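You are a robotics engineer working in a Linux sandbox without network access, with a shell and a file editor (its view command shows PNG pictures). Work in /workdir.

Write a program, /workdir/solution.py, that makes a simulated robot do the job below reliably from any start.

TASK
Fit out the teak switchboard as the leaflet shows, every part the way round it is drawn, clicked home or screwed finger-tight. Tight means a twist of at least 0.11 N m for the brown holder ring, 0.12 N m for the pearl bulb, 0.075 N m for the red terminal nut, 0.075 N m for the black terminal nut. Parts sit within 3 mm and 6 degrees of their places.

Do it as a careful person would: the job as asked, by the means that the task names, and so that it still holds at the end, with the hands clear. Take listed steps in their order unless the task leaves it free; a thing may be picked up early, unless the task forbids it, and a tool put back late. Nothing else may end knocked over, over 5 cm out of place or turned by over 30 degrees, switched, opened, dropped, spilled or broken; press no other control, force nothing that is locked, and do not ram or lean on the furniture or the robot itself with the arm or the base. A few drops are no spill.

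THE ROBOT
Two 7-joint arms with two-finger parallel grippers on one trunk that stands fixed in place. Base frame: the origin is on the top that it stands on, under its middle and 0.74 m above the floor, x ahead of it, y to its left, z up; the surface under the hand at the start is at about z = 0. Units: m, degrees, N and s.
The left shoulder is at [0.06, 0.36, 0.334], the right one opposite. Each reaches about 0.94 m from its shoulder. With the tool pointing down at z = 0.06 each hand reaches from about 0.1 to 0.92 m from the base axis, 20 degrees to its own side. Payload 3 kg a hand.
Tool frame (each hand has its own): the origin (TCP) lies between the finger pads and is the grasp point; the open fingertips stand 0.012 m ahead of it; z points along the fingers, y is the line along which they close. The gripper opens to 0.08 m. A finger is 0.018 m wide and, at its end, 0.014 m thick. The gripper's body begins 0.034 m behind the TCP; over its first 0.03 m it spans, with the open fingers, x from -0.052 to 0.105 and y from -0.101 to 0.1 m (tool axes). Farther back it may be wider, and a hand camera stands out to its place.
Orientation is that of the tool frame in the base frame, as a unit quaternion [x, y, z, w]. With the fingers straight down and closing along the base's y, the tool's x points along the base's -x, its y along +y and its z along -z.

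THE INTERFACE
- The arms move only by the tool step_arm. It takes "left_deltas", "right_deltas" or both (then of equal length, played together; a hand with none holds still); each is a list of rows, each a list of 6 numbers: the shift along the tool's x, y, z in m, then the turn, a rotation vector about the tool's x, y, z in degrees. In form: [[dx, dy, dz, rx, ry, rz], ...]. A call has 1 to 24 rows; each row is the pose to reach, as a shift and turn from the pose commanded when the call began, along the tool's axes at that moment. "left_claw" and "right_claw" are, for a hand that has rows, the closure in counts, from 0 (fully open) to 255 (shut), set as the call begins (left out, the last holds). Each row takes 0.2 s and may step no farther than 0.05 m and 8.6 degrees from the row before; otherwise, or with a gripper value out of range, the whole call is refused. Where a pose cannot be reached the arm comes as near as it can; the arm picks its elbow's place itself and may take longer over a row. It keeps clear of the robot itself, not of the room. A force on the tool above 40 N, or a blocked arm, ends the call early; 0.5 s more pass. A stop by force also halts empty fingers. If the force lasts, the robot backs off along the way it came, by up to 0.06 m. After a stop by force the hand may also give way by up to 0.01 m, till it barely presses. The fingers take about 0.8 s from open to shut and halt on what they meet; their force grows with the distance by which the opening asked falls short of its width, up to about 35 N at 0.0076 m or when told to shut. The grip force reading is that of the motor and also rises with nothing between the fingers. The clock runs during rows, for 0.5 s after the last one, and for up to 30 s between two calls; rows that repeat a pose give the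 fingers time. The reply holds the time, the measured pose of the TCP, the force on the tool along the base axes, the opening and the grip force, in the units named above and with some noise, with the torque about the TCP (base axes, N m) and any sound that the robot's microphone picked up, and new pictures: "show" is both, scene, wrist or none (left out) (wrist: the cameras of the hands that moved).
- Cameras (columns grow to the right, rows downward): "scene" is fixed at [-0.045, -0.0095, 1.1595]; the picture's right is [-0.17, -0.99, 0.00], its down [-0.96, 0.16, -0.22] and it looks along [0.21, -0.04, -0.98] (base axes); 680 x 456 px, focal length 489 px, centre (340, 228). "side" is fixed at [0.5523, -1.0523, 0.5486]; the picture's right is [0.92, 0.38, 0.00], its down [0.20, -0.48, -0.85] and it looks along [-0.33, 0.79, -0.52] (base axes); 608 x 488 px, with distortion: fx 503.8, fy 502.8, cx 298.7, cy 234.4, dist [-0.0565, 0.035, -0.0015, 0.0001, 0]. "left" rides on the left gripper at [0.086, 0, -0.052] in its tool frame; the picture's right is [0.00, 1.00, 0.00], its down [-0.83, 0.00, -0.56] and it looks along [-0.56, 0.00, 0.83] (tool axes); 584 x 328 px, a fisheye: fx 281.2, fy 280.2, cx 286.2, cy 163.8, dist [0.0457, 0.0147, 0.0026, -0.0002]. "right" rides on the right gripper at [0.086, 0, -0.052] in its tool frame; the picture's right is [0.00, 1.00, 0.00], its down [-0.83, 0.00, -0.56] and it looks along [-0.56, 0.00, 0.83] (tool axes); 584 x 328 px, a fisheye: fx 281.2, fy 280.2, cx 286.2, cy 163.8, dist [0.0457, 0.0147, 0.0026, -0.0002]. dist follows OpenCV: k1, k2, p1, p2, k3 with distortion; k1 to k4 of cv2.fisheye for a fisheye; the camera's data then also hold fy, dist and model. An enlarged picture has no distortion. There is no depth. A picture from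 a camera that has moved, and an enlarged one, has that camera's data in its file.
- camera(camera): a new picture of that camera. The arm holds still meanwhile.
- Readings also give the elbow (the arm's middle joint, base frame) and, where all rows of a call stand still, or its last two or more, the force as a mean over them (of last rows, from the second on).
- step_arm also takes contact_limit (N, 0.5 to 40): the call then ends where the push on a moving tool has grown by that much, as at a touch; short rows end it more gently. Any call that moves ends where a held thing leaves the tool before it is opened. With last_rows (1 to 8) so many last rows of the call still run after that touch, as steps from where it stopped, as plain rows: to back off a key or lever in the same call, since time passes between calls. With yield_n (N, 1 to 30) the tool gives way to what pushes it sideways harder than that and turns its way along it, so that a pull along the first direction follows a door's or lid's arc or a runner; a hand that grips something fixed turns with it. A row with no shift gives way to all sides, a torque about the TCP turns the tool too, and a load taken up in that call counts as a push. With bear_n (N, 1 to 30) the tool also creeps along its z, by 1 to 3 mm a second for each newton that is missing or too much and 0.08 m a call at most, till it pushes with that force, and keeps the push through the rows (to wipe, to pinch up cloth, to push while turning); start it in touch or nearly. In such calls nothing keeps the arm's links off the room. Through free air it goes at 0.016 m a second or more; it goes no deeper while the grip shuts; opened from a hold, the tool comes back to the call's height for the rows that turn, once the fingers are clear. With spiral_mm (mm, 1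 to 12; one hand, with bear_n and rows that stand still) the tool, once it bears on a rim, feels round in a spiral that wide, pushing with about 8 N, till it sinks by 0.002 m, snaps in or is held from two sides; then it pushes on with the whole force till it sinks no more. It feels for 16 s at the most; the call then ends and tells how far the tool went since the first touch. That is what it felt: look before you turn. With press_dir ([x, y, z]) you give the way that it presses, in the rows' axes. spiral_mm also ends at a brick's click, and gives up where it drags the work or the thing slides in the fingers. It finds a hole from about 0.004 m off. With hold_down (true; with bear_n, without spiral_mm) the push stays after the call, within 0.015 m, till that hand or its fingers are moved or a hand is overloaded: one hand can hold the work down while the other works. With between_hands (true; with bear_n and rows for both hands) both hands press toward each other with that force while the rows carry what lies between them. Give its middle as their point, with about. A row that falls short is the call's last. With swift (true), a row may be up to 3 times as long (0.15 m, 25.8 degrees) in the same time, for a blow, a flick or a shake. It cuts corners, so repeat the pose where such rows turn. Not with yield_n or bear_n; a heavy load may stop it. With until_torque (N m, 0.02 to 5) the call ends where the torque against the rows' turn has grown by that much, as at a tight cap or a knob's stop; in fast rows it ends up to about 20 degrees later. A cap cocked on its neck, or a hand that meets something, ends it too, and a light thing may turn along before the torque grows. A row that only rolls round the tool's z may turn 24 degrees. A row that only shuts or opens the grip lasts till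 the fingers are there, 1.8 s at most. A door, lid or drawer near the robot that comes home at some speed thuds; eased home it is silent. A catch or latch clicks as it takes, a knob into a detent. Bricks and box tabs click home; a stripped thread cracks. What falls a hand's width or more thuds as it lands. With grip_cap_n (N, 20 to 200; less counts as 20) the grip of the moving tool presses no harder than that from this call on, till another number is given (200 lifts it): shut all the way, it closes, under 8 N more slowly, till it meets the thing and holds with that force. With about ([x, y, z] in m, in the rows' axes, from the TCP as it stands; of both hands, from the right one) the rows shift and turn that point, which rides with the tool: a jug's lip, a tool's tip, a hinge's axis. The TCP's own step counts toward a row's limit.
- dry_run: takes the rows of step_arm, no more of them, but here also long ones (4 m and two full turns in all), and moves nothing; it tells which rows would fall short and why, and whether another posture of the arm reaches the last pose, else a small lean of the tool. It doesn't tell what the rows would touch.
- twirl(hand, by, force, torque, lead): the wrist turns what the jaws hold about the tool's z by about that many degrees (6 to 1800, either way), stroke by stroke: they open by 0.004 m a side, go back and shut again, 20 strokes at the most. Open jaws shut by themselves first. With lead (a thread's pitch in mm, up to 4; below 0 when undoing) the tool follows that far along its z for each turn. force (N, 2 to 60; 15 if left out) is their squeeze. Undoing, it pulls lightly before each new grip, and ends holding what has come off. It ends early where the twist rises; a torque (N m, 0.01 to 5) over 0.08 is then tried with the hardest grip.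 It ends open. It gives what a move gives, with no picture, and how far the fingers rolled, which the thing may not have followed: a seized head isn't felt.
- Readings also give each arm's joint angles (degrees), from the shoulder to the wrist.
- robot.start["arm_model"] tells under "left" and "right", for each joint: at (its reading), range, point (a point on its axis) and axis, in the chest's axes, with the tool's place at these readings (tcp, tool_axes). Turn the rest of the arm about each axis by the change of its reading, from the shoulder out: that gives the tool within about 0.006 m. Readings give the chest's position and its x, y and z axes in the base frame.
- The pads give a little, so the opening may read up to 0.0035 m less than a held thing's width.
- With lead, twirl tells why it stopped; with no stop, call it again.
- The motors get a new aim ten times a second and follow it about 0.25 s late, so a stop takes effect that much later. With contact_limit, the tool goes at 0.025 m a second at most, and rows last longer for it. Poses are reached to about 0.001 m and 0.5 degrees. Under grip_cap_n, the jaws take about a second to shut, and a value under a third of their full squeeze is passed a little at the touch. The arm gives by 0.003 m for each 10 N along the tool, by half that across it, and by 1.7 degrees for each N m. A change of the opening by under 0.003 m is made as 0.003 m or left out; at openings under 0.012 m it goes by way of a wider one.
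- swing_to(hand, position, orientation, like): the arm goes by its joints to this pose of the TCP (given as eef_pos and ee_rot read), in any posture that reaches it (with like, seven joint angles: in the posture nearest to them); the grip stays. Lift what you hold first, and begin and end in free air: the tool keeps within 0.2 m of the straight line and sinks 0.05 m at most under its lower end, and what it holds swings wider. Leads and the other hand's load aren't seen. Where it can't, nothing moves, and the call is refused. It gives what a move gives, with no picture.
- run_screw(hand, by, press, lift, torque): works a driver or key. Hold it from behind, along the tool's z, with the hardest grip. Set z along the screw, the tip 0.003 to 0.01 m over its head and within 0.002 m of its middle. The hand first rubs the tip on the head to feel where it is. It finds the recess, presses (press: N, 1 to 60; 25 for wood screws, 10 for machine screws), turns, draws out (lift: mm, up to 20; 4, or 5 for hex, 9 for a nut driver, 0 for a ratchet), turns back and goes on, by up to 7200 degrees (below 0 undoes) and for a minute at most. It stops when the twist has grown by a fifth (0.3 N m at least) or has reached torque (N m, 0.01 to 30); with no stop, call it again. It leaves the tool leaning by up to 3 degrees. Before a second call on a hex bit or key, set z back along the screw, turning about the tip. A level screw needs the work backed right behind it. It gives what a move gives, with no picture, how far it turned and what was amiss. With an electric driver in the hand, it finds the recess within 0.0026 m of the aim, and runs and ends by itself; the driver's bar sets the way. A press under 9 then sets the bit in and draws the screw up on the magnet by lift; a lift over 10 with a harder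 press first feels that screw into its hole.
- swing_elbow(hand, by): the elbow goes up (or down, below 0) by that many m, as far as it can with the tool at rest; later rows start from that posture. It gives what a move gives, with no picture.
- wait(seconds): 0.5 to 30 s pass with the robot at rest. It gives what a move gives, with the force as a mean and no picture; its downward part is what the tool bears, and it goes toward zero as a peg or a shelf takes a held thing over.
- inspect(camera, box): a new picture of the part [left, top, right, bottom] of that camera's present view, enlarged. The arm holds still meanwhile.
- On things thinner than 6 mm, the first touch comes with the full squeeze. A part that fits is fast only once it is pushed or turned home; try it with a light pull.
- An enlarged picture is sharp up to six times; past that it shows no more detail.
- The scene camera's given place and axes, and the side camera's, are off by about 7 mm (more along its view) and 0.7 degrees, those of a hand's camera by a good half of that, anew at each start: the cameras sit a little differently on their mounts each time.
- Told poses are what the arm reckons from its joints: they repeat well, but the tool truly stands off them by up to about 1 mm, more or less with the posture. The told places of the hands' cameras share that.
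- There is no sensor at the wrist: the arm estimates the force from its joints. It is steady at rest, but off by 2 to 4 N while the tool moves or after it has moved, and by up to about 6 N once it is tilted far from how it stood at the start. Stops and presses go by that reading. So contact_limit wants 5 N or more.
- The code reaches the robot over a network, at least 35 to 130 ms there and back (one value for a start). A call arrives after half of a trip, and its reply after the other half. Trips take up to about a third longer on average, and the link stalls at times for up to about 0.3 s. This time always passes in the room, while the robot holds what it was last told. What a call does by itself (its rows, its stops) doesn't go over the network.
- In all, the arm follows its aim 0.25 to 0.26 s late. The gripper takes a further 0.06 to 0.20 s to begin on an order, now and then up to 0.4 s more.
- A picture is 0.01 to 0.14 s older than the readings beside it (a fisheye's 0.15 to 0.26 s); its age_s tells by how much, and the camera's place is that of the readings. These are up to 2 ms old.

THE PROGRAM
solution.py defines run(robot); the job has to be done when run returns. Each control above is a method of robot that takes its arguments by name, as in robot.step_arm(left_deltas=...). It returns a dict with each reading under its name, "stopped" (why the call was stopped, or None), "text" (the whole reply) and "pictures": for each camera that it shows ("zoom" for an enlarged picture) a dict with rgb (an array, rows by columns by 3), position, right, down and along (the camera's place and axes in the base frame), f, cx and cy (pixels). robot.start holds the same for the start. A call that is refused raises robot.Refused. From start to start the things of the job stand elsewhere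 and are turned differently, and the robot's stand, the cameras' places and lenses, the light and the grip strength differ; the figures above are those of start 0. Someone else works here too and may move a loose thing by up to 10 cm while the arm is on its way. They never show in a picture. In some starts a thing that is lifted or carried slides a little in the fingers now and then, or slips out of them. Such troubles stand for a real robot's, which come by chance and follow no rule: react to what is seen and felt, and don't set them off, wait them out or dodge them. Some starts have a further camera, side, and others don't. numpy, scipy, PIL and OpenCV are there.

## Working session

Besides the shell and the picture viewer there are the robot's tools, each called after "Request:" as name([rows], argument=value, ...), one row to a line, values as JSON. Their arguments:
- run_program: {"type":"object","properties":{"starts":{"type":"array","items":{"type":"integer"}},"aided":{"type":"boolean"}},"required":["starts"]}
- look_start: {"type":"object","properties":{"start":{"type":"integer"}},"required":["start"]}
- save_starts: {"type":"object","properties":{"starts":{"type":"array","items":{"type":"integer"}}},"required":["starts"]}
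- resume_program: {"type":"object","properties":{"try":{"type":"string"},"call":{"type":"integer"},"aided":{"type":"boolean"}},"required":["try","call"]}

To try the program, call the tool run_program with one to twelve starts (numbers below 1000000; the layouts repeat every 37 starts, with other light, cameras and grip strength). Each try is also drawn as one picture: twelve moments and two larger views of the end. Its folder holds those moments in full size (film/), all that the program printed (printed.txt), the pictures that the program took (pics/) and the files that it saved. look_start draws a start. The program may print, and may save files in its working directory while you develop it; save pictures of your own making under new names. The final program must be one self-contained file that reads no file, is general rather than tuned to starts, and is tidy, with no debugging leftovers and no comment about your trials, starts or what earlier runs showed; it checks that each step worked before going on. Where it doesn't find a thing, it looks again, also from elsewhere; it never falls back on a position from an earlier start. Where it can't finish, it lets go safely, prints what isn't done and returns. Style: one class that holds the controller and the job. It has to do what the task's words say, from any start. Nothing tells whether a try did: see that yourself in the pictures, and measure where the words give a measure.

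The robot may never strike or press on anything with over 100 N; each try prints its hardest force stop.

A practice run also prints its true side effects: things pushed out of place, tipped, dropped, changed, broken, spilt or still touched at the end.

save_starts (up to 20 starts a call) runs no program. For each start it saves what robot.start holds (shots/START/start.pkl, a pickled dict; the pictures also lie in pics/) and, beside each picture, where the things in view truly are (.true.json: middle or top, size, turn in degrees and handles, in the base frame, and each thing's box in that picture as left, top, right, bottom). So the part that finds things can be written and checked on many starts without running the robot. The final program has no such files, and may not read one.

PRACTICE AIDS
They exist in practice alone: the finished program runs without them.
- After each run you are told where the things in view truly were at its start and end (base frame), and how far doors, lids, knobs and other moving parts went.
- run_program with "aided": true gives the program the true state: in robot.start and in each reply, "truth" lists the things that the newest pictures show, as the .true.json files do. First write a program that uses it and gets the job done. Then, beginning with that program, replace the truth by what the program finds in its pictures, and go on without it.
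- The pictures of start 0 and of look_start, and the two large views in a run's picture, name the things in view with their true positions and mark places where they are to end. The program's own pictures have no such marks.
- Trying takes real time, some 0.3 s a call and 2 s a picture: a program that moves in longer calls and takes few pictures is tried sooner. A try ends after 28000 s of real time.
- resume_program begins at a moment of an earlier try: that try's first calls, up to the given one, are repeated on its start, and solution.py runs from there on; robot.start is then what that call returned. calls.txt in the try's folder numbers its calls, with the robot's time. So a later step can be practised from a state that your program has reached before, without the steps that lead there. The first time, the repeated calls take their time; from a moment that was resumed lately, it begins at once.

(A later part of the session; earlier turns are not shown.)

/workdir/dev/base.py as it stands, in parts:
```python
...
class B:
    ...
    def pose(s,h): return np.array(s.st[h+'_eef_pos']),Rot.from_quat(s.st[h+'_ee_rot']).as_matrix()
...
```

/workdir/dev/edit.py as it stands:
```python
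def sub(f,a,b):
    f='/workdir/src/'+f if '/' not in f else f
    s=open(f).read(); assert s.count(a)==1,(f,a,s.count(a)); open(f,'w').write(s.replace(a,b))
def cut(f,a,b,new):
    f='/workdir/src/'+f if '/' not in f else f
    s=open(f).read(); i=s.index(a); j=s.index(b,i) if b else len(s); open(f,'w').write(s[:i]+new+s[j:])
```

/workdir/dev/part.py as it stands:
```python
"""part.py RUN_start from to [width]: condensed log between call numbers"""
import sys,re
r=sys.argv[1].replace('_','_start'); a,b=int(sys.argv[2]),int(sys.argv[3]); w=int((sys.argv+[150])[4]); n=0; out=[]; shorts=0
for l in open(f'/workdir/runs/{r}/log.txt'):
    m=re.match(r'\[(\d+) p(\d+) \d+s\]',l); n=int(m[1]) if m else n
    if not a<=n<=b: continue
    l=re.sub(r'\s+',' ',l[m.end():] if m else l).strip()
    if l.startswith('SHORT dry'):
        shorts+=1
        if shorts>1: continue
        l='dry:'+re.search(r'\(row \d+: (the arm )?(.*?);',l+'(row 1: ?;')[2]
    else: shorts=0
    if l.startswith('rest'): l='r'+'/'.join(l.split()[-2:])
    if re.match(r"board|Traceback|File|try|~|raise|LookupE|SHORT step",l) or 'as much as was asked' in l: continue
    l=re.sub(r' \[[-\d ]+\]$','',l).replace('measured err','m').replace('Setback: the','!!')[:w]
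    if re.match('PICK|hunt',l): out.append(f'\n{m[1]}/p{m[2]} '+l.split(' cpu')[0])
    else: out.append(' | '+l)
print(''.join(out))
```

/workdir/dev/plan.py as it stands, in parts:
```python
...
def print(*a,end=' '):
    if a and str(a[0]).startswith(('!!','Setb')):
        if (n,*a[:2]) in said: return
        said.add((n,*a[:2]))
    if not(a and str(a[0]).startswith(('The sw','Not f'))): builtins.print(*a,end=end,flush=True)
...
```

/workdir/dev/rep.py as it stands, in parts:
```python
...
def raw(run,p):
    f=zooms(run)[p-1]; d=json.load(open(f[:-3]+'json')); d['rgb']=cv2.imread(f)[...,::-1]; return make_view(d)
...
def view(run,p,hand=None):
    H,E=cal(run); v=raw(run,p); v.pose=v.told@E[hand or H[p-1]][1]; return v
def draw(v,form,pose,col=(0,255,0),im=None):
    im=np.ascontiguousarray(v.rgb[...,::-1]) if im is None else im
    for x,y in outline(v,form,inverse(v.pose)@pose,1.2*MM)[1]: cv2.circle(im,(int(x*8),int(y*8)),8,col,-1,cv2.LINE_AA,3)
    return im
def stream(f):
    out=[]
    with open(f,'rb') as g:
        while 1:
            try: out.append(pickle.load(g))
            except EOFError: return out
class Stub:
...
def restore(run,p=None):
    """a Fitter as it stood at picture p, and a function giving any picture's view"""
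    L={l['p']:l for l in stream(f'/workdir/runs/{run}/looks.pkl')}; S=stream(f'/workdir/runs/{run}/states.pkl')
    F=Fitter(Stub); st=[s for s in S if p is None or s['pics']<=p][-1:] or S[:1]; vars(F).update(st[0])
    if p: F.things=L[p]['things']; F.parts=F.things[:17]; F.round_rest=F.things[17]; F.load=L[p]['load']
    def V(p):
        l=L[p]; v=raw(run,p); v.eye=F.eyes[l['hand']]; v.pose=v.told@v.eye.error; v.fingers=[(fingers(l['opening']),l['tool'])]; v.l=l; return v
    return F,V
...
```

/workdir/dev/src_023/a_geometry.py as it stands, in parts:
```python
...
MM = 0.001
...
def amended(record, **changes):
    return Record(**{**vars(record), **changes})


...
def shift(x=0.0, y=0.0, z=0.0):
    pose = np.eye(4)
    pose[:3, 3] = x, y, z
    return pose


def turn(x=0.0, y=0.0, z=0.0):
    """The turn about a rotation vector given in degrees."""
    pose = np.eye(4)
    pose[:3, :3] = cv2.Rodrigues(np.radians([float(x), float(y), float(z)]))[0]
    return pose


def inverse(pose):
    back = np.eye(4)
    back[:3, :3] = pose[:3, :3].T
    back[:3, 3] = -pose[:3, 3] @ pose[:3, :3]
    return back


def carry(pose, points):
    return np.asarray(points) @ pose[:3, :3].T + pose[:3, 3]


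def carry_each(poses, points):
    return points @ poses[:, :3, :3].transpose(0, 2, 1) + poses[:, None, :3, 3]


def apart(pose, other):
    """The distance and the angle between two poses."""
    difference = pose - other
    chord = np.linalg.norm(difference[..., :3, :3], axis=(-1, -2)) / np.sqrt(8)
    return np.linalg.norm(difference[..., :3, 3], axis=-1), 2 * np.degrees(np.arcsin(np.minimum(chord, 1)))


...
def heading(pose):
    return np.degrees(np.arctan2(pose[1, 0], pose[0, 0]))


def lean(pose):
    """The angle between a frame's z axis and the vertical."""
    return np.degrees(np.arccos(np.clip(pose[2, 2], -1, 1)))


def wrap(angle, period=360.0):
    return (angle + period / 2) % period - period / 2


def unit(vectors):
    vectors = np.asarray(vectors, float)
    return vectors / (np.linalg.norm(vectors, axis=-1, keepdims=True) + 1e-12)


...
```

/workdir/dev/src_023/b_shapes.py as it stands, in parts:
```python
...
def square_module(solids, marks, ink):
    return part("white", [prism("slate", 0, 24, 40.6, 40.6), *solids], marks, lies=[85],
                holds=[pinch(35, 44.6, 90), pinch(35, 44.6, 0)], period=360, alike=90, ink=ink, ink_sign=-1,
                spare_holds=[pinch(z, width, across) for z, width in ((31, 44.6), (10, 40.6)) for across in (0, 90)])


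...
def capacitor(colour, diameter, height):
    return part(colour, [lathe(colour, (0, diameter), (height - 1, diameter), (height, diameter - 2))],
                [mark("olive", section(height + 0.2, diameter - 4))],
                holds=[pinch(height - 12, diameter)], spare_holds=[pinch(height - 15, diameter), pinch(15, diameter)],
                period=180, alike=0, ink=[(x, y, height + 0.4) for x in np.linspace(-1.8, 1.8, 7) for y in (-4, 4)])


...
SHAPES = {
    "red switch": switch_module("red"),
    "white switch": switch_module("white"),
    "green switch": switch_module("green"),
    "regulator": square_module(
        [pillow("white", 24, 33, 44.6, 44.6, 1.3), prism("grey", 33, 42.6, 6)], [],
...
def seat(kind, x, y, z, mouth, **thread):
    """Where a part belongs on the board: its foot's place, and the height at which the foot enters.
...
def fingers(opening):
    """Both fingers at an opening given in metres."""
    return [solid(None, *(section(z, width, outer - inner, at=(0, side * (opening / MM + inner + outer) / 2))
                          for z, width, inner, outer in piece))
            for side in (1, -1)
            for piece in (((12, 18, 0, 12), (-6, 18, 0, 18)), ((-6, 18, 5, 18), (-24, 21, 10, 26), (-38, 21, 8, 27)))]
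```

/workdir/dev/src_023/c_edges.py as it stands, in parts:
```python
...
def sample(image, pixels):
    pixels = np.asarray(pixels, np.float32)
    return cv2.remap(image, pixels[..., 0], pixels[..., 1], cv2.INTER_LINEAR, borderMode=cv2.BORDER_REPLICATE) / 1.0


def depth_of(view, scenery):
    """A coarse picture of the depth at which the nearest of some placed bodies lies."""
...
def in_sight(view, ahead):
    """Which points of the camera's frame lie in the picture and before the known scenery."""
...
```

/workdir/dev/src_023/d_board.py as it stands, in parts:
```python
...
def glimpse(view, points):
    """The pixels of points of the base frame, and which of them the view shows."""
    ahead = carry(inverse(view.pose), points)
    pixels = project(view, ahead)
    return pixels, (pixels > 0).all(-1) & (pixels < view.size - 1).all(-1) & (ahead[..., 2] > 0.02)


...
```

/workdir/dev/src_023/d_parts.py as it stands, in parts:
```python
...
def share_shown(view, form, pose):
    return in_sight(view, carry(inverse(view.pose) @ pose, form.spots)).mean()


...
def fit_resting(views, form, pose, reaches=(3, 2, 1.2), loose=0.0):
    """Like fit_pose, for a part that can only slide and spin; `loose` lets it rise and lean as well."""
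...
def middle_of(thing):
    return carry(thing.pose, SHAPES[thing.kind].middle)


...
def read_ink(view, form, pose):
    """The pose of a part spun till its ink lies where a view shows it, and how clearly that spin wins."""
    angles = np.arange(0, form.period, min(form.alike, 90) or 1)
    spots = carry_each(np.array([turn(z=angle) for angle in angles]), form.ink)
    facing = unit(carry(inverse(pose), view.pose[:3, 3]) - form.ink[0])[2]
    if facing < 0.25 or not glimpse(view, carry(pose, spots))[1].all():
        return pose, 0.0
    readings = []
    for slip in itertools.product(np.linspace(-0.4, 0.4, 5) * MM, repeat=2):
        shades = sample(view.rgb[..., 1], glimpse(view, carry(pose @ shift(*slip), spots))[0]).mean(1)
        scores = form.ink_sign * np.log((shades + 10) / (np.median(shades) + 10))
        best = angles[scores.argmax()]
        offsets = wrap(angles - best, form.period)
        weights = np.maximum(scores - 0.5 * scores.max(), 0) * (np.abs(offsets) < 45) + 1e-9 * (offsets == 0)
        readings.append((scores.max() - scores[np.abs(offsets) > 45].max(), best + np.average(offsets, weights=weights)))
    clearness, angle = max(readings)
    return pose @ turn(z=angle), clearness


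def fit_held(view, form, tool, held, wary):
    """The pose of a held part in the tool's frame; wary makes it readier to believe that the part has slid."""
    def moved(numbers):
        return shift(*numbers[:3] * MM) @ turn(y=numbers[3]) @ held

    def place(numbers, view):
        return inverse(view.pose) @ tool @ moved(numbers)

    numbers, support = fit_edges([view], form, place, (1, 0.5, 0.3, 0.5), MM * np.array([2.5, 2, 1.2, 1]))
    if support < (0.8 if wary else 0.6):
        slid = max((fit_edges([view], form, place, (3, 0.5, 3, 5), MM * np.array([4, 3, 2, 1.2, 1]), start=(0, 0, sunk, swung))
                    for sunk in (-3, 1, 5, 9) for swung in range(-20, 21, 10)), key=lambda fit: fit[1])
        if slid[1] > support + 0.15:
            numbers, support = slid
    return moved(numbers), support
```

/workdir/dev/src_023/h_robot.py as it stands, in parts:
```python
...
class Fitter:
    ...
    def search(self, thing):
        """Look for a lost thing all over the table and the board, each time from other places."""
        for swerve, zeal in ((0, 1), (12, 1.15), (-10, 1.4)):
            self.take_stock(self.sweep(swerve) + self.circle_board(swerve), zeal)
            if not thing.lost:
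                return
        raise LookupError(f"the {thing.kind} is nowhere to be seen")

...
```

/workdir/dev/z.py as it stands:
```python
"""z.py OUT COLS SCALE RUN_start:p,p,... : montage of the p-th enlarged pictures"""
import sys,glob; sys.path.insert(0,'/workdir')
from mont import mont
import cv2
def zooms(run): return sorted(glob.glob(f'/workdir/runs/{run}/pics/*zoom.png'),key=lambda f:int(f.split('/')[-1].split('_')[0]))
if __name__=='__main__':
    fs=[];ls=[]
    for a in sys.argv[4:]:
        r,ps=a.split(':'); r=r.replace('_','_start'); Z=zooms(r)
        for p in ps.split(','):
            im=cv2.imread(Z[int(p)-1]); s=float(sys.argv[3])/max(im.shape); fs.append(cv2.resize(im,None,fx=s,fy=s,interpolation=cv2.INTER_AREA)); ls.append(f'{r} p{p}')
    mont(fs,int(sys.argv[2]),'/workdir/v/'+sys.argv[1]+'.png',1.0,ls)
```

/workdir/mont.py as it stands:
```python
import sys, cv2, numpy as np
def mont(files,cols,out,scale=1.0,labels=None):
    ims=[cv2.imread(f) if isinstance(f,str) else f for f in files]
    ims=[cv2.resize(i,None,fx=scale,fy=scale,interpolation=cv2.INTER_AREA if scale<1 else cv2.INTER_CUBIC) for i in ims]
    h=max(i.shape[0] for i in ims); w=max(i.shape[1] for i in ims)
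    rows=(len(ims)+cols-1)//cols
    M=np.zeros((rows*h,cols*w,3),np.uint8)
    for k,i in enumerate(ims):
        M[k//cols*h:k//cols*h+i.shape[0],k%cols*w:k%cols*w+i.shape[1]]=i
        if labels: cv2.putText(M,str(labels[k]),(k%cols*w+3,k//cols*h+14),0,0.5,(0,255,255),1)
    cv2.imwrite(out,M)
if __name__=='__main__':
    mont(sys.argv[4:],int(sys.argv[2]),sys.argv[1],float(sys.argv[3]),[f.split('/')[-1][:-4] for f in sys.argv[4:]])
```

View /workdir/v/idx.png

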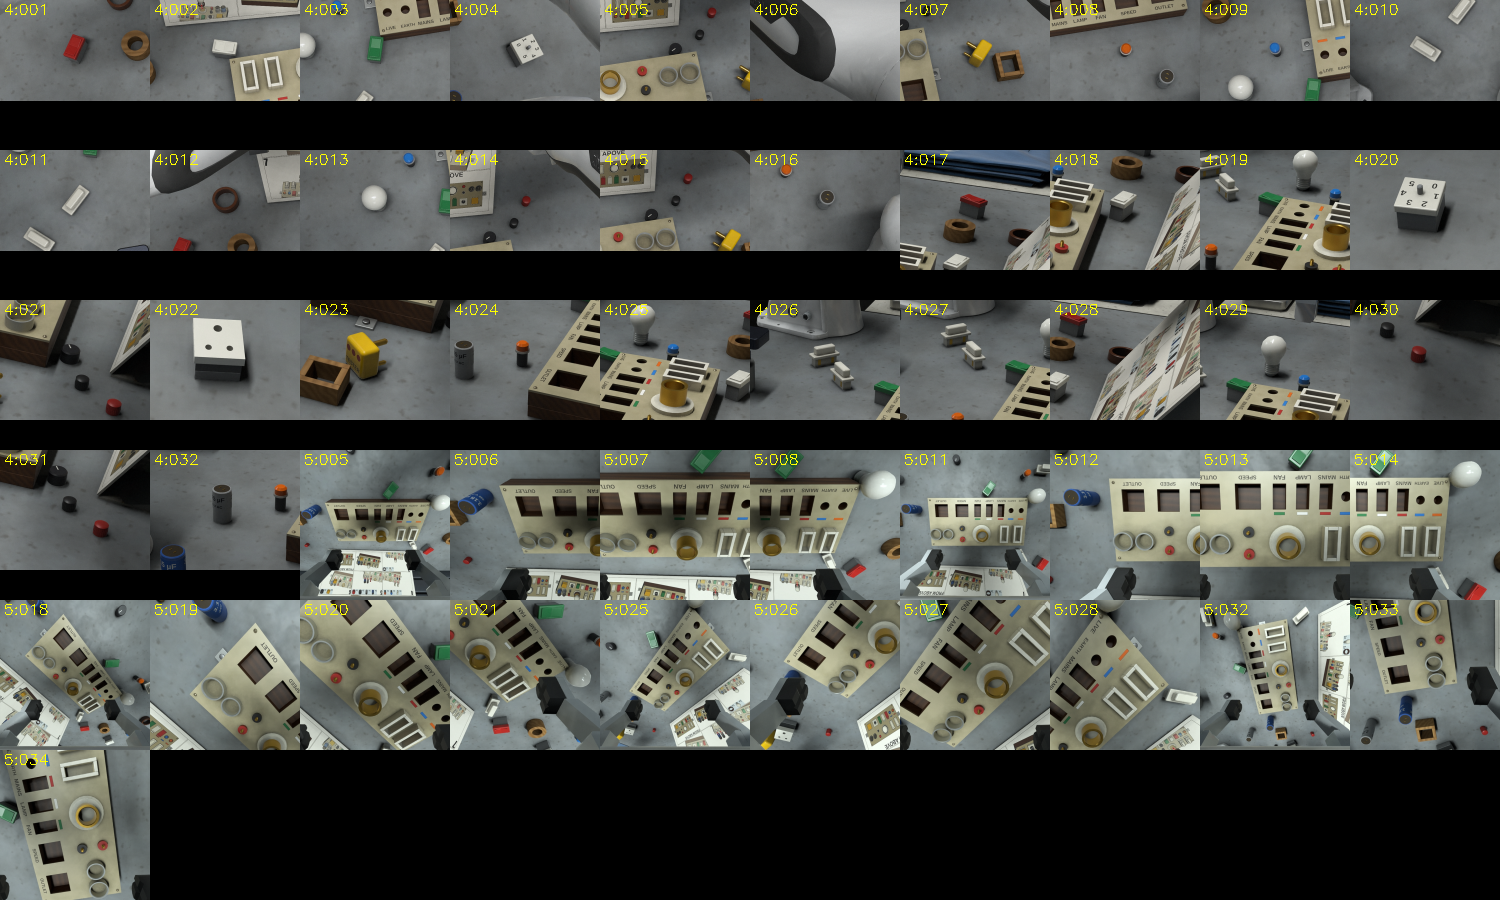

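```bash
cd /workdir; ls runs/003_start6/pics | grep png | tr '\n' ' '; ls runs/003_start6; cat > dev/caps.py <<'EOF'
"""caps.py RUN: top view of both seated capacitors from the sharpest late picture of each try"""
exec(open('/workdir/dev/rep.py').read())
ims=[];ls=[]
for d in sorted(glob.glob(f'/workdir/runs/{sys.argv[1]}_start*')):
    run=d.split('/')[-1]; L=stream(d+'/looks.pkl'); F,V=restore(run); best=None
    for l in L:
        cap=l['things'][12]
        if not cap.fitted: continue
        v=V(l['p']); f=SHAPES[cap.kind]; home=v.eye.board@cap.seat.pose; top=carry(home,f.ink.mean(0))
        if not glimpse(v,carry(home,f.corners[f.corners[:,2]>0.05]))[1].all(): continue
        load=[(SHAPES[l['load'].thing.kind].solids,l['tool']@inverse(l['load'].grasp))] if l['load'] else []
        v.depth=depth_of(v,v.fingers+load)
        if not in_sight(v,carry(inverse(v.pose)@home,f.ink)).all(): continue
        ray=v.pose[:3,3]-top; q=v.f/np.linalg.norm(ray)*unit(ray)[2]
        if best is None or q>best[0]: best=(q,v,home,l['p'],f)
    if not best: print(run,'none'); continue
    q,v,home,p,f=best; pose,c=read_ink(v,f,home); print(run,p,round(q),'yaw',round(wrap(heading(inverse(home)@pose),180),1),round(c,2))
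    g=np.mgrid[25:-25:-.25,-25:25:.25]*MM; P=carry(home,np.dstack([g[1],g[0],0*g[0]+f.ink[0,2]]))
    px=np.float32(glimpse(v,P)[0]); im=cv2.remap(np.ascontiguousarray(v.rgb[...,::-1]),px,None,cv2.INTER_CUBIC); im=np.uint8(np.clip(im*1.4,0,255))
    cv2.circle(im,(100,100),56,(0,255,0)); cv2.line(im,(100,0),(100,40),(0,255,0)); cv2.line(im,(100,160),(100,200),(0,255,0)); ims.append(im); ls.append(run[-3:])
mont(ims,6,'/workdir/v/caps.png',1.0,ls)
EOF
OMP_NUM_THREADS=1 python dev/caps.py 023
```

```text
000_left.png 000_right.png 000_scene.png 000_side.png 001_zoom.png 002_zoom.png 003_zoom.png 004_zoom.png 005_zoom.png 006_zoom.png 007_zoom.png 008_zoom.png 009_zoom.png 010_zoom.png 011_zoom.png calls.txt
film
film.png
pics
printed.txt
solution.py
023_start370 157 1384 yaw 1.9 0.17
023_start371 116 770 yaw 89.0 0.11
023_start372 173 795 yaw 1.9 0.27
023_start373 236 243 yaw 0.0 0.0
023_start374 98 429 yaw 2.8 0.2
023_start375 82 170 yaw 0.0 0.0
023_start376 none
023_start377 none
023_start378 111 1877 yaw -1.6 0.3
023_start379 114 -18 yaw 0.0 0.0
023_start382 106 768 yaw 81.2 0.03
023_start385 125 52 yaw 0.0 0.0
```

View /workdir/v/caps.png

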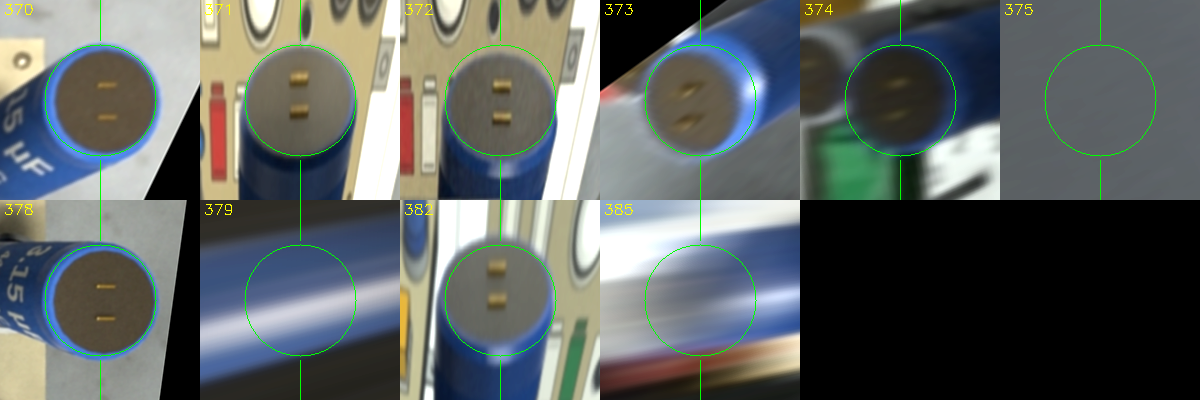

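```bash
cd /workdir; sed -n 1,58p src/b_shapes.py; sed -n 100,136p src/b_shapes.py; cat > dev/inkdata.py <<'EOF'
"""collect close looks at standing inked parts -> /tmp/ink.pkl"""
exec(open('/workdir/dev/rep.py').read())
out=[]
TR={'grey capacitor':'grey test capacitor','knob':'black regulator knob','regulator':'speed regulator','outlet':'three-pin outlet module'}
for d in sorted(glob.glob('/workdir/runs/*/looks.pkl')):
    run=d.split('/')[-2]
    if run[:3] not in ('016','019','021','023'): continue
    L=stream(d)
    for l in L:
        if l['load'] or l['p']<21: continue
        for t in l['things']:
            if t.pose is None or t.fitted or t.kind not in ('grey capacitor','blue capacitor','knob') or lean(t.pose)>20: continue
            q=carry(inverse(l['tool']),middle_of(t))
            if np.linalg.norm(q[:2])>0.06 or not 0.02<q[2]<0.14: continue
            v=raw(run,l['p'])
            if v.f<600: continue
            v.pose=v.told@l['eye'].error; v.depth=depth_of(v,[(fingers(l['opening']),l['tool'])]); f=SHAPES[t.kind]
            if share_shown(v,f,t.pose)<0.5: continue
            pose,s=fit_resting([v],f,t.pose,(5,4,3,2,1.2,1))
            if s<0.5: continue
            T=[x for x in l['truth'] if x['name']==TR.get(t.kind) and np.linalg.norm(x['centre']-carry(pose,f.middle))<0.01 and x['tilt']<5]
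            out.append(dict(run=run,p=l['p'],kind=t.kind,pose=pose,far=q[2],vp=v.pose,grey=l['eye'].grey,yaw=T[0]['yaw'] if T else None))
pickle.dump(out,open('/tmp/ink.pkl','wb')); print(len(out))
EOF
OMP_NUM_THREADS=1 python dev/inkdata.py
```

```text
# ---------------------------------------------------------------- the things of the job

UPRIGHT = np.eye(4)


def pinch(height, width, across=None):
    """A hold on a part: the pads' height on it, its width there and the closing line's heading.

    A round part has no heading: it can be held any way round. Each frame has the closing line for its y axis.
    """
    headings = range(0, 360, 15) if across is None else (across, across + 180)
    return Record(frames=np.array([shift(z=height * MM) @ turn(z=angle - 90) for angle in headings]),
                  width=width * MM, flat=across is not None)


def endwise(corners):
    """The hold between the foot and the top of a part that lies on its side."""
    bottom, top = corners[:, 2].min(), corners[:, 2].max()
    middle = shift(*corners[corners[:, 2] == bottom, :2].mean(0), (bottom + top) / 2)
    return Record(frames=np.array([middle @ turn(x=90), middle @ turn(x=-90)]), width=top - bottom, flat=False)


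def grounded(form, pose, level=0.0):
    """The pose raised or lowered till the shape touches a level."""
    return shift(z=level - carry(pose, form.corners)[:, 2].min()) @ pose


def part(colour, solids, marks=(), *, stands=0, lies=(90,), holds=(), spare_holds=(),
         period, alike=None, ink=(), ink_sign=1):
    """A loose part, known by its colour; it leans by `stands` on its foot and by one of `lies` on its side.

    holds suit fitting it and spare_holds moving it about. It looks the same after a turn by
    `period` (0: any turn), its outline after a turn by `alike`; the ink spots, lighter
    (ink_sign 1) or darker (-1) than their face, tell those turns apart.
    """
    spots = skin([body for body in solids if body.colour == colour], 5 * MM)
    for patch in marks:
        if patch.colour == "open":
            spots = spots[np.linalg.norm(spots[:, :2], axis=1) > patch.corners[:, 0].max()]
    form = shape(solids, marks, colour=colour, spots=spots[::1 + len(spots) // 120], heart=spots.mean(0),
                 cover=1.0 if colour == "grey" else 0.47,       # the share of those spots that should show the colour
                 holds=list(holds), spare_holds=list(spare_holds), period=period,
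                 alike=period if alike is None else alike, ink=np.array(ink) * MM, ink_sign=ink_sign)
    form.spare_holds.append(endwise(form.corners))
    sides = [turn(z=angle) for angle in range(0, form.alike or 90, 90)]
    lying = [turn(x=angle) @ side for angle in lies for side in sides]
    form.attitudes = [grounded(form, pose) for pose in (turn(x=stands), *lying, turn(x=180))]
    form.leanings = [grounded(form, turn(x=angle) @ side) for side in sides for angle in (32, 57, 127)]
    return form


def switch_module(colour):
    rocker = [solid(colour, MM * np.array([(x, end * y, z) for x in (-8.6, 8.6)
                                           for y, z in ((0, 32), (17, 32), (0, 33.1), (17, 35.2))]))
              for end in (1, -1)]
    return part(colour, [prism("slate", 0, 24, 20.6, 40.6), pillow(colour, 24, 33, 24.6, 44.6, 1.3), *rocker],
                lies=[85], holds=[pinch(35, 44.6, 90)], period=180,
                spare_holds=[pinch(31, 44.6, 90), pinch(31, 24.6, 0), pinch(10, 40.6, 90), pinch(10, 20.6, 0)])
        [prism("white", 24, 33, 44.6, 44.6)],
        [mark(None, section(33, 44.6, 44.6))] + [mark("black", section(33, size + 0.9, at=at)) for at, size, _ in PINS],
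        [spot for at, _, _ in PINS for spot in blot(*at, 33, 1.8)]),
    "fuse carrier": part(
        "white", [prism("grey", 0, 16, 14.8, 44.8), pillow("white", 16, 20, 23, 54, 1), pillow("white", 16, 36, 13, 40, 2.4)],
        lies=[74, 90, 108], holds=[pinch(32, 13, 0), pinch(32, 40, 90)], period=180,
        spare_holds=[pinch(34, 13, 0), pinch(34, 40, 90), pinch(18, 54, 90), pinch(18, 23, 0)]),
    "orange pilot light": pilot_light("orange"),
    "blue pilot light": pilot_light("blue"),
    "red nut": terminal_nut("red"),
    "black nut": terminal_nut("black"),
    "grey capacitor": capacitor("grey", 27, 50),
    "blue capacitor": capacitor("blue", 30, 56),
    "knob": part(
        "black", [lathe("black", (0, 24), (14.8, 24), (16.2, 21.6))],
        holds=[pinch(12.5, 24, 22.5 + 45 * flat) for flat in range(4)], spare_holds=[pinch(12.5, 24), pinch(3.5, 24)],
        period=360, alike=0, ink=[(x, y, 16.4) for x in (-0.4, 0, 0.4) for y in np.linspace(3, 9.5, 8)]),
    "tester": part(
        "yellow", [pillow("yellow", 20.4, 44.4, 40, 40, 4.2)]
        + [lathe("brass", (tip, size - 2), (tip + 1, size), (20.4, size), at=at) for at, size, tip in PINS],
        holds=[pinch(34, 40, 0), pinch(34, 40, 90)], spare_holds=[pinch(32.4, 40, 0), pinch(32.4, 40, 90)],
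        stands=12.8, period=360, ink=[spot for x in (-11.3, 0, 11.3) for spot in blot(x, 7.7, 44.4, 2)], ink_sign=-1),
    "holder ring": part(
        "brown", [lathe("brown", (0, 49), (15, 49), (16, 47))], [mark("open", section(16, 38.5))],
        holds=[pinch(12, 49)], spare_holds=[pinch(12, 49), pinch(4, 49)], period=0),
    "bulb": part(
        "white", [lathe("grey", (0, 11), (6.3, 26), (24.4, 26)), lathe("white", (24.4, 26), (34, 28.4)),
                  lathe("white", *[(50.8 + 22.5 * np.sin(a), 45 * np.cos(a)) for a in np.radians(np.arange(-48, 90, 12))])],
        lies=[78], holds=[pinch(50.8, 45)], spare_holds=[pinch(50.8, 45)], period=0),
    "square rest": part("wood", [prism("wood", 0, 24, 46, 46)],
                        [mark(None, section(24, 46, 46)), mark("open", section(24, 32, 32))], period=90),
    "round rest": part("wood", [prism("wood", 0, 24, 52)],
                       [mark(None, section(24, 52)), mark("open", section(24, 28))], period=0),
}


def seat(kind, x, y, z, mouth, **thread):
365
```

```bash
cd /workdir; cat > /tmp/t11.py <<'EOF'
exec(open('/workdir/dev/rep.py').read())
D=pickle.load(open('/tmp/ink.pkl','rb'))
def variant(v,mix,off):
    g=np.clip(np.float32(v.rgb)/np.float32(v.grey)@np.float32(mix)+off,0,None); return amended(v,rgb=np.dstack([g]*3))
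M={'G':((0,1,0),0),'R-B':((1,0,-1),10),'R-.75B':((1,0,-.75),0),'R-.5B':((1,0,-.5),0)}
res={}
for d in D:
    v=raw(d['run'],d['p']); v.pose=d['vp']; v.grey=d['grey']; f=SHAPES[d['kind']]
    d['r']={}
    for k,m in M.items():
        if d['kind']=='knob' and k!='G': continue
        pose,c=read_ink(variant(v,*m),f,d['pose']); d['r'][k]=(heading(pose),c)
for kind in ('grey capacitor','blue capacitor','knob'):
  for near in (0,1):
    S=[d for d in D if d['kind']==kind and (d['far']<0.08)==near and d['r']['G'][1]!=0]
    for k in S[0]['r']:
        c=np.array([d['r'][k][1] for d in S]); e=np.array([wrap(d['r'][k][0]-d['yaw'],SHAPES[kind].period) for d in S if d['yaw'] is not None] or [0])
        x=np.array([wrap(d['r'][k][0]-d['r']['G'][0],180) for d in S])
        print(kind,'near' if near else 'hover',k,len(S),'clear',np.percentile(c,[0,5,25,50]),'err n',len(e),'mean %.1f sd %.1f max %.1f'%(e.mean(),e.std(),abs(e).max()),'vsG max %.1f'%abs(x).max())
pickle.dump(D,open('/tmp/ink2.pkl','wb'))
EOF
OMP_NUM_THREADS=1 python /tmp/t11.py
```

```text
grey capacitor hover G 60 clear [0.28 0.31 0.5  0.61] err n 45 mean -0.1 sd 0.6 max 1.5 vsG max 0.0
grey capacitor hover R-B 60 clear [0.49 0.5  0.61 0.67] err n 45 mean -0.1 sd 0.7 max 2.1 vsG max 1.9
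grey capacitor hover R-.75B 60 clear [0.52 0.54 0.69 0.79] err n 45 mean -0.1 sd 0.7 max 2.0 vsG max 1.4
grey capacitor hover R-.5B 60 clear [0.45 0.48 0.64 0.76] err n 45 mean -0.1 sd 0.6 max 1.9 vsG max 1.5
grey capacitor near G 60 clear [0.09 0.31 0.49 0.6 ] err n 45 mean -0.1 sd 1.0 max 2.4 vsG max 0.0
grey capacitor near R-B 60 clear [0.36 0.46 0.54 0.63] err n 45 mean -0.1 sd 0.8 max 3.4 vsG max 6.4
grey capacitor near R-.75B 60 clear [0.24 0.52 0.68 0.76] err n 45 mean -0.1 sd 0.9 max 3.7 vsG max 5.2
grey capacitor near R-.5B 60 clear [0.17 0.48 0.66 0.72] err n 45 mean -0.1 sd 0.8 max 2.4 vsG max 3.5
blue capacitor hover G 58 clear [0.03 0.29 0.37 0.48] err n 1 mean 0.0 sd 0.0 max 0.0 vsG max 0.0
blue capacitor hover R-B 58 clear [0.   0.42 0.52 0.6 ] err n 1 mean 0.0 sd 0.0 max 0.0 vsG max 87.8
blue capacitor hover R-.75B 58 clear [0.   0.5  0.58 0.69] err n 1 mean 0.0 sd 0.0 max 0.0 vsG max 88.8
blue capacitor hover R-.5B 58 clear [0.   0.44 0.52 0.62] err n 1 mean 0.0 sd 0.0 max 0.0 vsG max 89.9
blue capacitor near G 56 clear [0.35 0.37 0.46 0.55] err n 1 mean 0.0 sd 0.0 max 0.0 vsG max 0.0
blue capacitor near R-B 56 clear [0.43 0.45 0.54 0.63] err n 1 mean 0.0 sd 0.0 max 0.0 vsG max 1.9
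blue capacitor near R-.75B 56 clear [0.57 0.58 0.66 0.74] err n 1 mean 0.0 sd 0.0 max 0.0 vsG max 2.8
blue capacitor near R-.5B 56 clear [0.52 0.54 0.61 0.69] err n 1 mean 0.0 sd 0.0 max 0.0 vsG max 1.5
knob hover G 64 clear [0.51 0.57 0.72 1.09] err n 47 mean 0.5 sd 3.3 max 10.7 vsG max 0.0
knob near G 64 clear [0.08 0.49 0.8  1.02] err n 47 mean 1.2 sd 6.1 max 38.2 vsG max 0.0
```

```bash
cd /workdir; cat > /tmp/t12.py <<'EOF'
exec(open('/workdir/dev/rep.py').read())
D=pickle.load(open('/tmp/ink2.pkl','rb'))
S=[d for d in D if d['kind']=='knob' and d['far']>0.08 and d['yaw'] is not None and d['r']['G'][1]]
S.sort(key=lambda d:-abs(wrap(d['r']['G'][0]-d['yaw'])))
B=[d for d in D if d['kind']=='blue capacitor' and d['far']>0.08 and 0<d['r']['G'][1]<0.3]
ims=[];ls=[]
for d in S[:8]+B[:4]:
    v=raw(d['run'],d['p']); v.pose=d['vp']; f=SHAPES[d['kind']]; home=d['pose']@turn(z=(d['yaw'] or 0)-heading(d['pose']))
    g=np.mgrid[20:-20:-.2,-20:20:.2]*MM; P=carry(home,np.dstack([g[1],g[0],0*g[0]+f.ink[0,2]]))
    im=cv2.remap(draw(amended(v,rgb=np.uint8(np.clip(v.rgb*1.5,0,255))),f,d['pose']) if 0 else np.uint8(np.clip(v.rgb[...,::-1]*1.5,0,255)),np.float32(glimpse(v,P)[0]),None,cv2.INTER_CUBIC)
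    cv2.line(im,(100,0),(100,40),(0,255,0)); cv2.line(im,(100,97),(100,200),(0,255,0)); cv2.circle(im,(100,100),54,(0,160,0)); ims.append(im); ls.append(d['run'][:3]+d['run'][9:]+' %.0f'%wrap(d['r']['G'][0]-(d['yaw'] or 0)))
mont(ims,6,'/workdir/v/knobs.png',1.0,ls)
EOF
OMP_NUM_THREADS=1 python /tmp/t12.py
```

```text
(no output)
```

View /workdir/v/knobs.png

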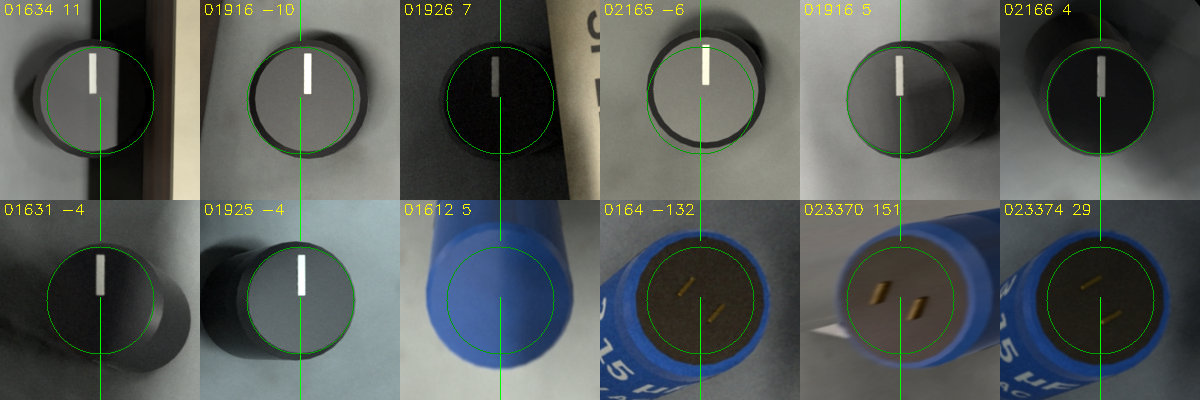

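```bash
cd /workdir; for d in runs/016_* runs/021_* runs/013_*; do echo -n "$(basename $d): "; sed -n '/PICK knob [a-z]* fit/,/let go/p' $d/log.txt | grep "yaw\|took" | sed -E 's/.*(measured|load) err.*yaw (-?[0-9]+).*/\1 \2/; s/.*took [a-z]+ ([0-9.]+).*/w \1/' | tr '\n' ' '; python - $d <<'EOF'
import sys,pickle,os
f=sys.argv[1]+'/looks.pkl'; y=None
if os.path.exists(f):
    g=open(f,'rb')
    while 1:
        try: l=pickle.load(g)
        except EOFError: break
        for t in l['truth']:
            if 'knob' in t['name'] and t['centre'][2]<0.062 and t['centre'][2]>0.058: y=t['yaw']
print('final',y)
EOF
done | grep load
```

```text
016_start13: measured 0 measured -2 measured -2 w 21.5 load -2 final -88.0
016_start20: measured -171 measured 0 measured 0 w 21.5 load -0 final -90.0
016_start31: measured 175 measured 0 measured 0 w 21.8 load 0 final -90.0
016_start32: measured 6 measured -2 measured -2 w 21.8 load -2 final -89.0
016_start34: measured -18 measured 0 measured 0 w 21.6 load 0 final -91.0
016_start7: measured -2 measured -1 measured -1 w 21.9 load -2 final -89.0
016_start8: measured 4 measured 1 measured 1 w 21.7 load 0 final -90.0
016_start9: measured 27 measured 1 measured 1 w 21.7 load 0 final -90.0
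021_start55: measured -0 measured 1 measured 1 w 21.6 load 0 final -90.0
021_start60: measured 3 measured -1 measured -1 w 21.6 load -0 final -89.0
021_start64: measured -110 measured 2 measured 2 w 21.6 load 2 final -91.0
021_start65: measured -8 measured 2 measured 2 w 21.6 load 1 final -90.0
021_start66: measured 54 measured -1 measured -1 w 21.6 load -0 final -90.0
021_start67: measured 1 measured -1 measured -1 w 21.9 load -2 final -89.0
021_start70: measured 88 measured 0 measured 0 w 22.3 load 1 measured 1 measured 0 measured 0 w 21.7 load 0 final -91.0
021_start72: measured -40 measured 2 measured 2 w 21.8 load 1 final -91.0
021_start73: measured 32 measured 1 measured 1 w 21.8 load 0 final -91.0
013_start0: measured 1 measured -2 measured -2 w 23.2 load -2 final None
013_start1: measured -135 measured -1 measured -1 w 23.2 load -2 final None
013_start2: measured 107 measured 0 measured 0 w 22.3 load -1 final None
013_start3: measured -72 measured 1 measured 1 w 22.0 load 0 final None
013_start5: measured 0 measured -1 measured -1 w 22.0 load -1 final None
013_start6: measured 99 measured 0 measured 0 w 22.3 load 1 final None
```

```bash
cd /workdir; cat > /tmp/t13.py <<'EOF'
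exec(open('/workdir/dev/rep.py').read())
D=pickle.load(open('/tmp/ink2.pkl','rb'))
def reader(view, form, pose, mix, reach, n, soft):
    angles = np.arange(0, form.period, min(form.alike, 90) or 1)
    spots = carry_each(np.array([turn(z=angle) for angle in angles]), form.ink)
    img=np.maximum(view.rgb@np.float32(mix),0); S=[]
    for slip in itertools.product(np.linspace(-reach, reach, n) * MM, repeat=2):
        shades = sample(img, glimpse(view, carry(pose @ shift(*slip), spots))[0]).mean(1)
        S.append(form.ink_sign * np.log((shades + 10) / (np.median(shades) + 10)))
    def one(scores):
        best = angles[scores.argmax()]
        offsets = wrap(angles - best, form.period)
        weights = np.maximum(scores - 0.5 * scores.max(), 0) * (np.abs(offsets) < 45) + 1e-9 * (offsets == 0)
        return (scores.max() - scores[np.abs(offsets) > 45].max(), best + np.average(offsets, weights=weights))
    c,a=one(np.max(S,0)) if soft else max(map(one,S))
    return heading(pose@turn(z=a)),c
for kind,mix in (('knob',(0,1,0)),('grey capacitor',(1,0,-.75)),('blue capacitor',(1,0,-.75))):
    S=[d for d in D if d['kind']==kind and d['far']>0.08 and d['r']['G'][1]>0.05 and (d['yaw'] is not None or 'blue' in kind) and 0.7<unit(d['vp'][:3,3]-d['pose'][:3,3])[2]<0.96]
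    for d in S: d['v']=raw(d['run'],d['p']); d['v'].pose=d['vp']
    for cfg in ((0,1,0),(.4,5,0),(.4,5,1),(.8,7,0),(.8,7,1)):
        R=np.array([reader(d['v'],SHAPES[kind],d['pose'],mix,*cfg) for d in S]); e=wrap(R[:,0]-[d['yaw'] if d['yaw'] is not None else d['r']['G'][0] for d in S],SHAPES[kind].period)
        print(kind,cfg,len(S),'mean %.1f sd %.2f max %.1f'%(e.mean(),e.std(),abs(e).max()),np.percentile(R[:,1],[0,10,50]))
EOF
OMP_NUM_THREADS=1 python /tmp/t13.py
```

```text
knob (0, 1, 0) 42 mean 0.2 sd 1.50 max 3.3 [0.48 0.64 1.06]
knob (0.4, 5, 0) 42 mean 0.5 sd 2.26 max 5.1 [0.51 0.66 1.14]
knob (0.4, 5, 1) 42 mean 0.2 sd 1.62 max 4.3 [0.5  0.65 1.13]
knob (0.8, 7, 0) 42 mean -0.1 sd 1.61 max 5.5 [0.55 0.72 1.18]
knob (0.8, 7, 1) 42 mean 0.2 sd 1.86 max 7.0 [0.52 0.69 1.13]
grey capacitor (0, 1, 0) 43 mean 0.0 sd 0.70 max 2.2 [0.49 0.58 0.75]
grey capacitor (0.4, 5, 0) 43 mean -0.1 sd 0.66 max 1.7 [0.5  0.58 0.8 ]
grey capacitor (0.4, 5, 1) 43 mean -0.1 sd 0.68 max 1.5 [0.47 0.53 0.7 ]
grey capacitor (0.8, 7, 0) 43 mean -0.1 sd 0.87 max 2.7 [0.52 0.61 0.8 ]
grey capacitor (0.8, 7, 1) 43 mean -0.0 sd 0.54 max 1.5 [0.4  0.45 0.62]
blue capacitor (0, 1, 0) 54 mean 0.1 sd 0.97 max 4.4 [0.42 0.52 0.64]
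blue capacitor (0.4, 5, 0) 54 mean 0.1 sd 0.59 max 2.7 [0.48 0.53 0.69]
blue capacitor (0.4, 5, 1) 54 mean 0.1 sd 0.67 max 1.9 [0.42 0.48 0.62]
blue capacitor (0.8, 7, 0) 54 mean 0.2 sd 0.73 max 2.0 [0.49 0.57 0.68]
blue capacitor (0.8, 7, 1) 54 mean 0.1 sd 0.61 max 2.1 [0.37 0.4  0.56]
```

```bash
cd /workdir; cat > /tmp/e5.py <<'EOF'
exec(open('/workdir/dev/edit.py').read())
cut('d_parts.py','    readings = []\n','def fit_held','''    image = np.maximum(view.rgb @ np.float32(form.ink_filter), 0)
    shades = np.array([sample(image, glimpse(view, carry(pose @ shift(*slip), spots))[0]).mean(1)
                       for slip in itertools.product(np.linspace(-0.4, 0.4, 5) * MM, repeat=2)])
    scores = (form.ink_gain * np.log((shades + 10) / (np.median(shades) + 10))).max(0)
    best = angles[scores.argmax()]
    offsets = wrap(angles - best, form.period)
    weights = np.maximum(scores - 0.5 * scores.max(), 0) * (np.abs(offsets) < 45) + 1e-9 * (offsets == 0)
    return pose @ turn(z=best + np.average(offsets, weights=weights)), scores.max() - scores[np.abs(offsets) > 45].max()


''')
sub('b_shapes.py','period, alike=None, ink=(), ink_sign=1):','period, alike=None, ink=(), ink_gain=-1, ink_filter=(0, 1, 0)):')
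sub('b_shapes.py','''the ink spots, lighter
    (ink_sign 1) or darker (-1) than their face, tell those turns apart.''','''the ink spots tell those turns apart.
    Seen through ink_filter they are lighter than their face or, with an ink_gain below 0, darker.''')
sub('b_shapes.py','''alike=period if alike is None else alike, ink=np.array(ink) * MM, ink_sign=ink_sign)''','''alike=period if alike is None else alike,
                 ink=np.array(ink) * MM, ink_gain=ink_gain, ink_filter=ink_filter)''')
sub('b_shapes.py','ink=ink, ink_sign=-1,','ink=ink,')
sub('b_shapes.py','44.4, 2)], ink_sign=-1)','44.4, 2)])')
sub('b_shapes.py','''period=180, alike=0, ink=[(x, y, height''','''period=180, alike=0, ink_gain=0.35, ink_filter=(1, 0, -0.75),
                ink=[(x, y, height''')
sub('b_shapes.py','period=360, alike=0, ink=[','period=360, alike=0, ink_gain=0.4, ink=[')
EOF
python /tmp/e5.py; grep -n ink_sign src/*.py dev/sim.py; OMP_NUM_THREADS=1 python dev/caps.py 023; python - <<'EOF'
import glob,re,collections
R=collections.defaultdict(list)
for f in glob.glob('/workdir/runs/02[13]_*/log.txt')+glob.glob('/workdir/runs/019_*/log.txt'):
    k='';n=0
    for l in open(f):
        if 'PICK' in l: k=re.search(r'PICK (.*) (left|right)',l)[1];n=0
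        if l.startswith('   ink'):
            R[k+(' as outlet' if k in('outlet','regulator') and n%2==0 else '')].append(float(l.split()[-1])); n+=1
for k,v in R.items(): v=sorted(x for x in v if x>0); print(k,len(v),v[:14],v[-3:])
EOF
```

```text
dev/sim.py:96:                for p in F.ink: fill(p+section(0,1.3,1.3),t.pose,(240,)*3 if F.ink_sign>0 else(60,)*3)
023_start370 157 1384 yaw 1.3 0.09
023_start371 116 770 yaw -1.6 0.05
023_start372 173 795 yaw 0.9 0.17
023_start373 236 243 yaw 0.0 0.0
023_start374 98 429 yaw 4.8 0.07
023_start375 82 170 yaw 0.0 0.0
023_start376 none
023_start377 none
023_start378 111 1877 yaw -1.5 0.15
023_start379 114 -18 yaw 0.0 0.0
023_start382 106 768 yaw 61.8 0.0
023_start385 125 52 yaw 0.0 0.0
regulator as outlet 55 [0.01, 0.01, 0.02, 0.02, 0.02, 0.02, 0.02, 0.03, 0.03, 0.03, 0.04, 0.04, 0.04, 0.04] [0.15, 0.15, 0.18]
regulator 58 [0.13, 0.13, 0.17, 0.18, 0.18, 0.19, 0.19, 0.2, 0.2, 0.21, 0.21, 0.21, 0.21, 0.21] [0.29, 0.3, 0.32]
outlet as outlet 58 [0.71, 0.72, 0.75, 0.75, 0.76, 0.77, 0.77, 0.78, 0.8, 0.81, 0.84, 0.84, 0.87, 0.88] [1.84, 1.94, 2.07]
grey capacitor 56 [0.28, 0.28, 0.28, 0.3, 0.3, 0.31, 0.31, 0.33, 0.36, 0.36, 0.37, 0.37, 0.38, 0.42] [0.76, 0.77, 0.96]
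blue capacitor 45 [0.17, 0.28, 0.28, 0.28, 0.29, 0.31, 0.32, 0.32, 0.34, 0.34, 0.34, 0.35, 0.36, 0.37] [0.73, 0.74, 0.82]
tester 46 [0.02, 0.04, 0.29, 0.34, 0.35, 0.44, 0.44, 0.46, 0.48, 0.49, 0.51, 0.7, 0.73, 0.76] [1.2, 1.21, 1.5]
knob 51 [0.49, 0.53, 0.54, 0.58, 0.61, 0.66, 0.67, 0.67, 0.67, 0.69, 0.7, 0.7, 0.71, 0.74] [1.36, 1.39, 1.4]
```

```bash
cd /workdir; python dev/part.py 023_373 370 870 250
```

```text
 | measured | r0/0.94 | measured | took right 18.9 lean 0 | step_arm the held thing left the tool ['heard: thud'] [534.6 -13.7 220.9] 0.0 | !! orange pilot light slipped out of the fingers.
444/p87 hunt 1s orange pilot light:0.80@[646 -64 9]/84 | Setback: neither hand can get at the orange pilot light.
506/p103 hunt 1s orange pilot light:0.68@[634 -61 13]/25
506/p103 PICK orange pilot light right move 7.6
513/p104 hunt 0s orange pilot light:0.51@[647 -64 9]/84 | r84/0.99 | r84/0.26 | measured | !! orange pilot light is hemmed in. | Setback: neither hand can get at the orange pilot light.
573/p121 hunt 1s orange pilot light:0.64@[632 -61 16]/25
573/p121 PICK orange pilot light left move 7.3 | r32/0.63 | r151/0.79 | measured | r160/0.36 | !! orange pilot light is not where it seemed to be.
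654/p140 hunt 1s orange pilot light:0.65@[633 -61 15]/25
654/p140 PICK orange pilot light right move 8.5 | r19/0.37 | r156/0.48 | r16/0.33 | r79/0.38 | r87/0.27 | r87/0.33 | r87/0.34 | r85/0.32 | r90/0.25 | r100/0.32 | r86/0.29 | r88/0.27 | r92/0.28 | r86/0.3 | r79/0.25 | r88/0.41 | r81/0.58 | r86/0.46 | r76/0.38 | r85/0.32 | r80/0.4 | r178/0.31 | measured | !! orange pilot light is hemmed in. | Setback: neither hand can get at the orange pilot light.
730/p158 hunt 1s orange pilot light:0.61@[632 -62 16]/28
730/p158 PICK orange pilot light left move 8.0 | r35/0.7 | r149/0.84 | measured | r152/0.39 | !! orange pilot light is not where it seemed to be.
810/p177 hunt 1s orange pilot light:0.63@[632 -62 17]/28
810/p177 PICK orange pilot light left move 7.9 | r37/0.74 | r148/0.81 | measured | r152/0.78 | measured | r152/0.6 | measured | took right 13.0 lean 50 | held [-2.8 -0.5 1.4] -4.2 0.82 | load | let go [ 534.8 -296.4 15.8] off [ 0.1 -0.3 -0.5]
840/p182 PICK orange pilot light right move 3.4
843/p183 hunt 0s orange pilot light:0.64@[ 524 -265 9]/84 | !! orange pilot light has moved.
843/p183 PICK orange pilot light right move 4.2 | r84/0.94 | r84/0.48 | measured | r84/0.95 | measured | r84/0.94 | measured | took right 19.4 lean 30 | held [1.9 0.9 0.7] 0.6 0.96 | load | let go [ 534.9 -295.8 0. ] off [ 0.5 -0.5 3.2]
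860/p188 PICK orange pilot light right fit 0.4 | r0/0.93 | r180/0.48 | measured | r0/0.98 | measured | took right 19.4 lean 0 | held [-1.7 1.1 -0.2] -0.3 0.83
```

```bash
cd /workdir; sed -i 's/(240,)\*3 if F.ink_sign>0/(240,220,90) if F.ink_gain>0/' dev/sim.py; python dev/z.py a 3 420 023_373:104,105,122,123,178,179
```

```text
(no output)
```

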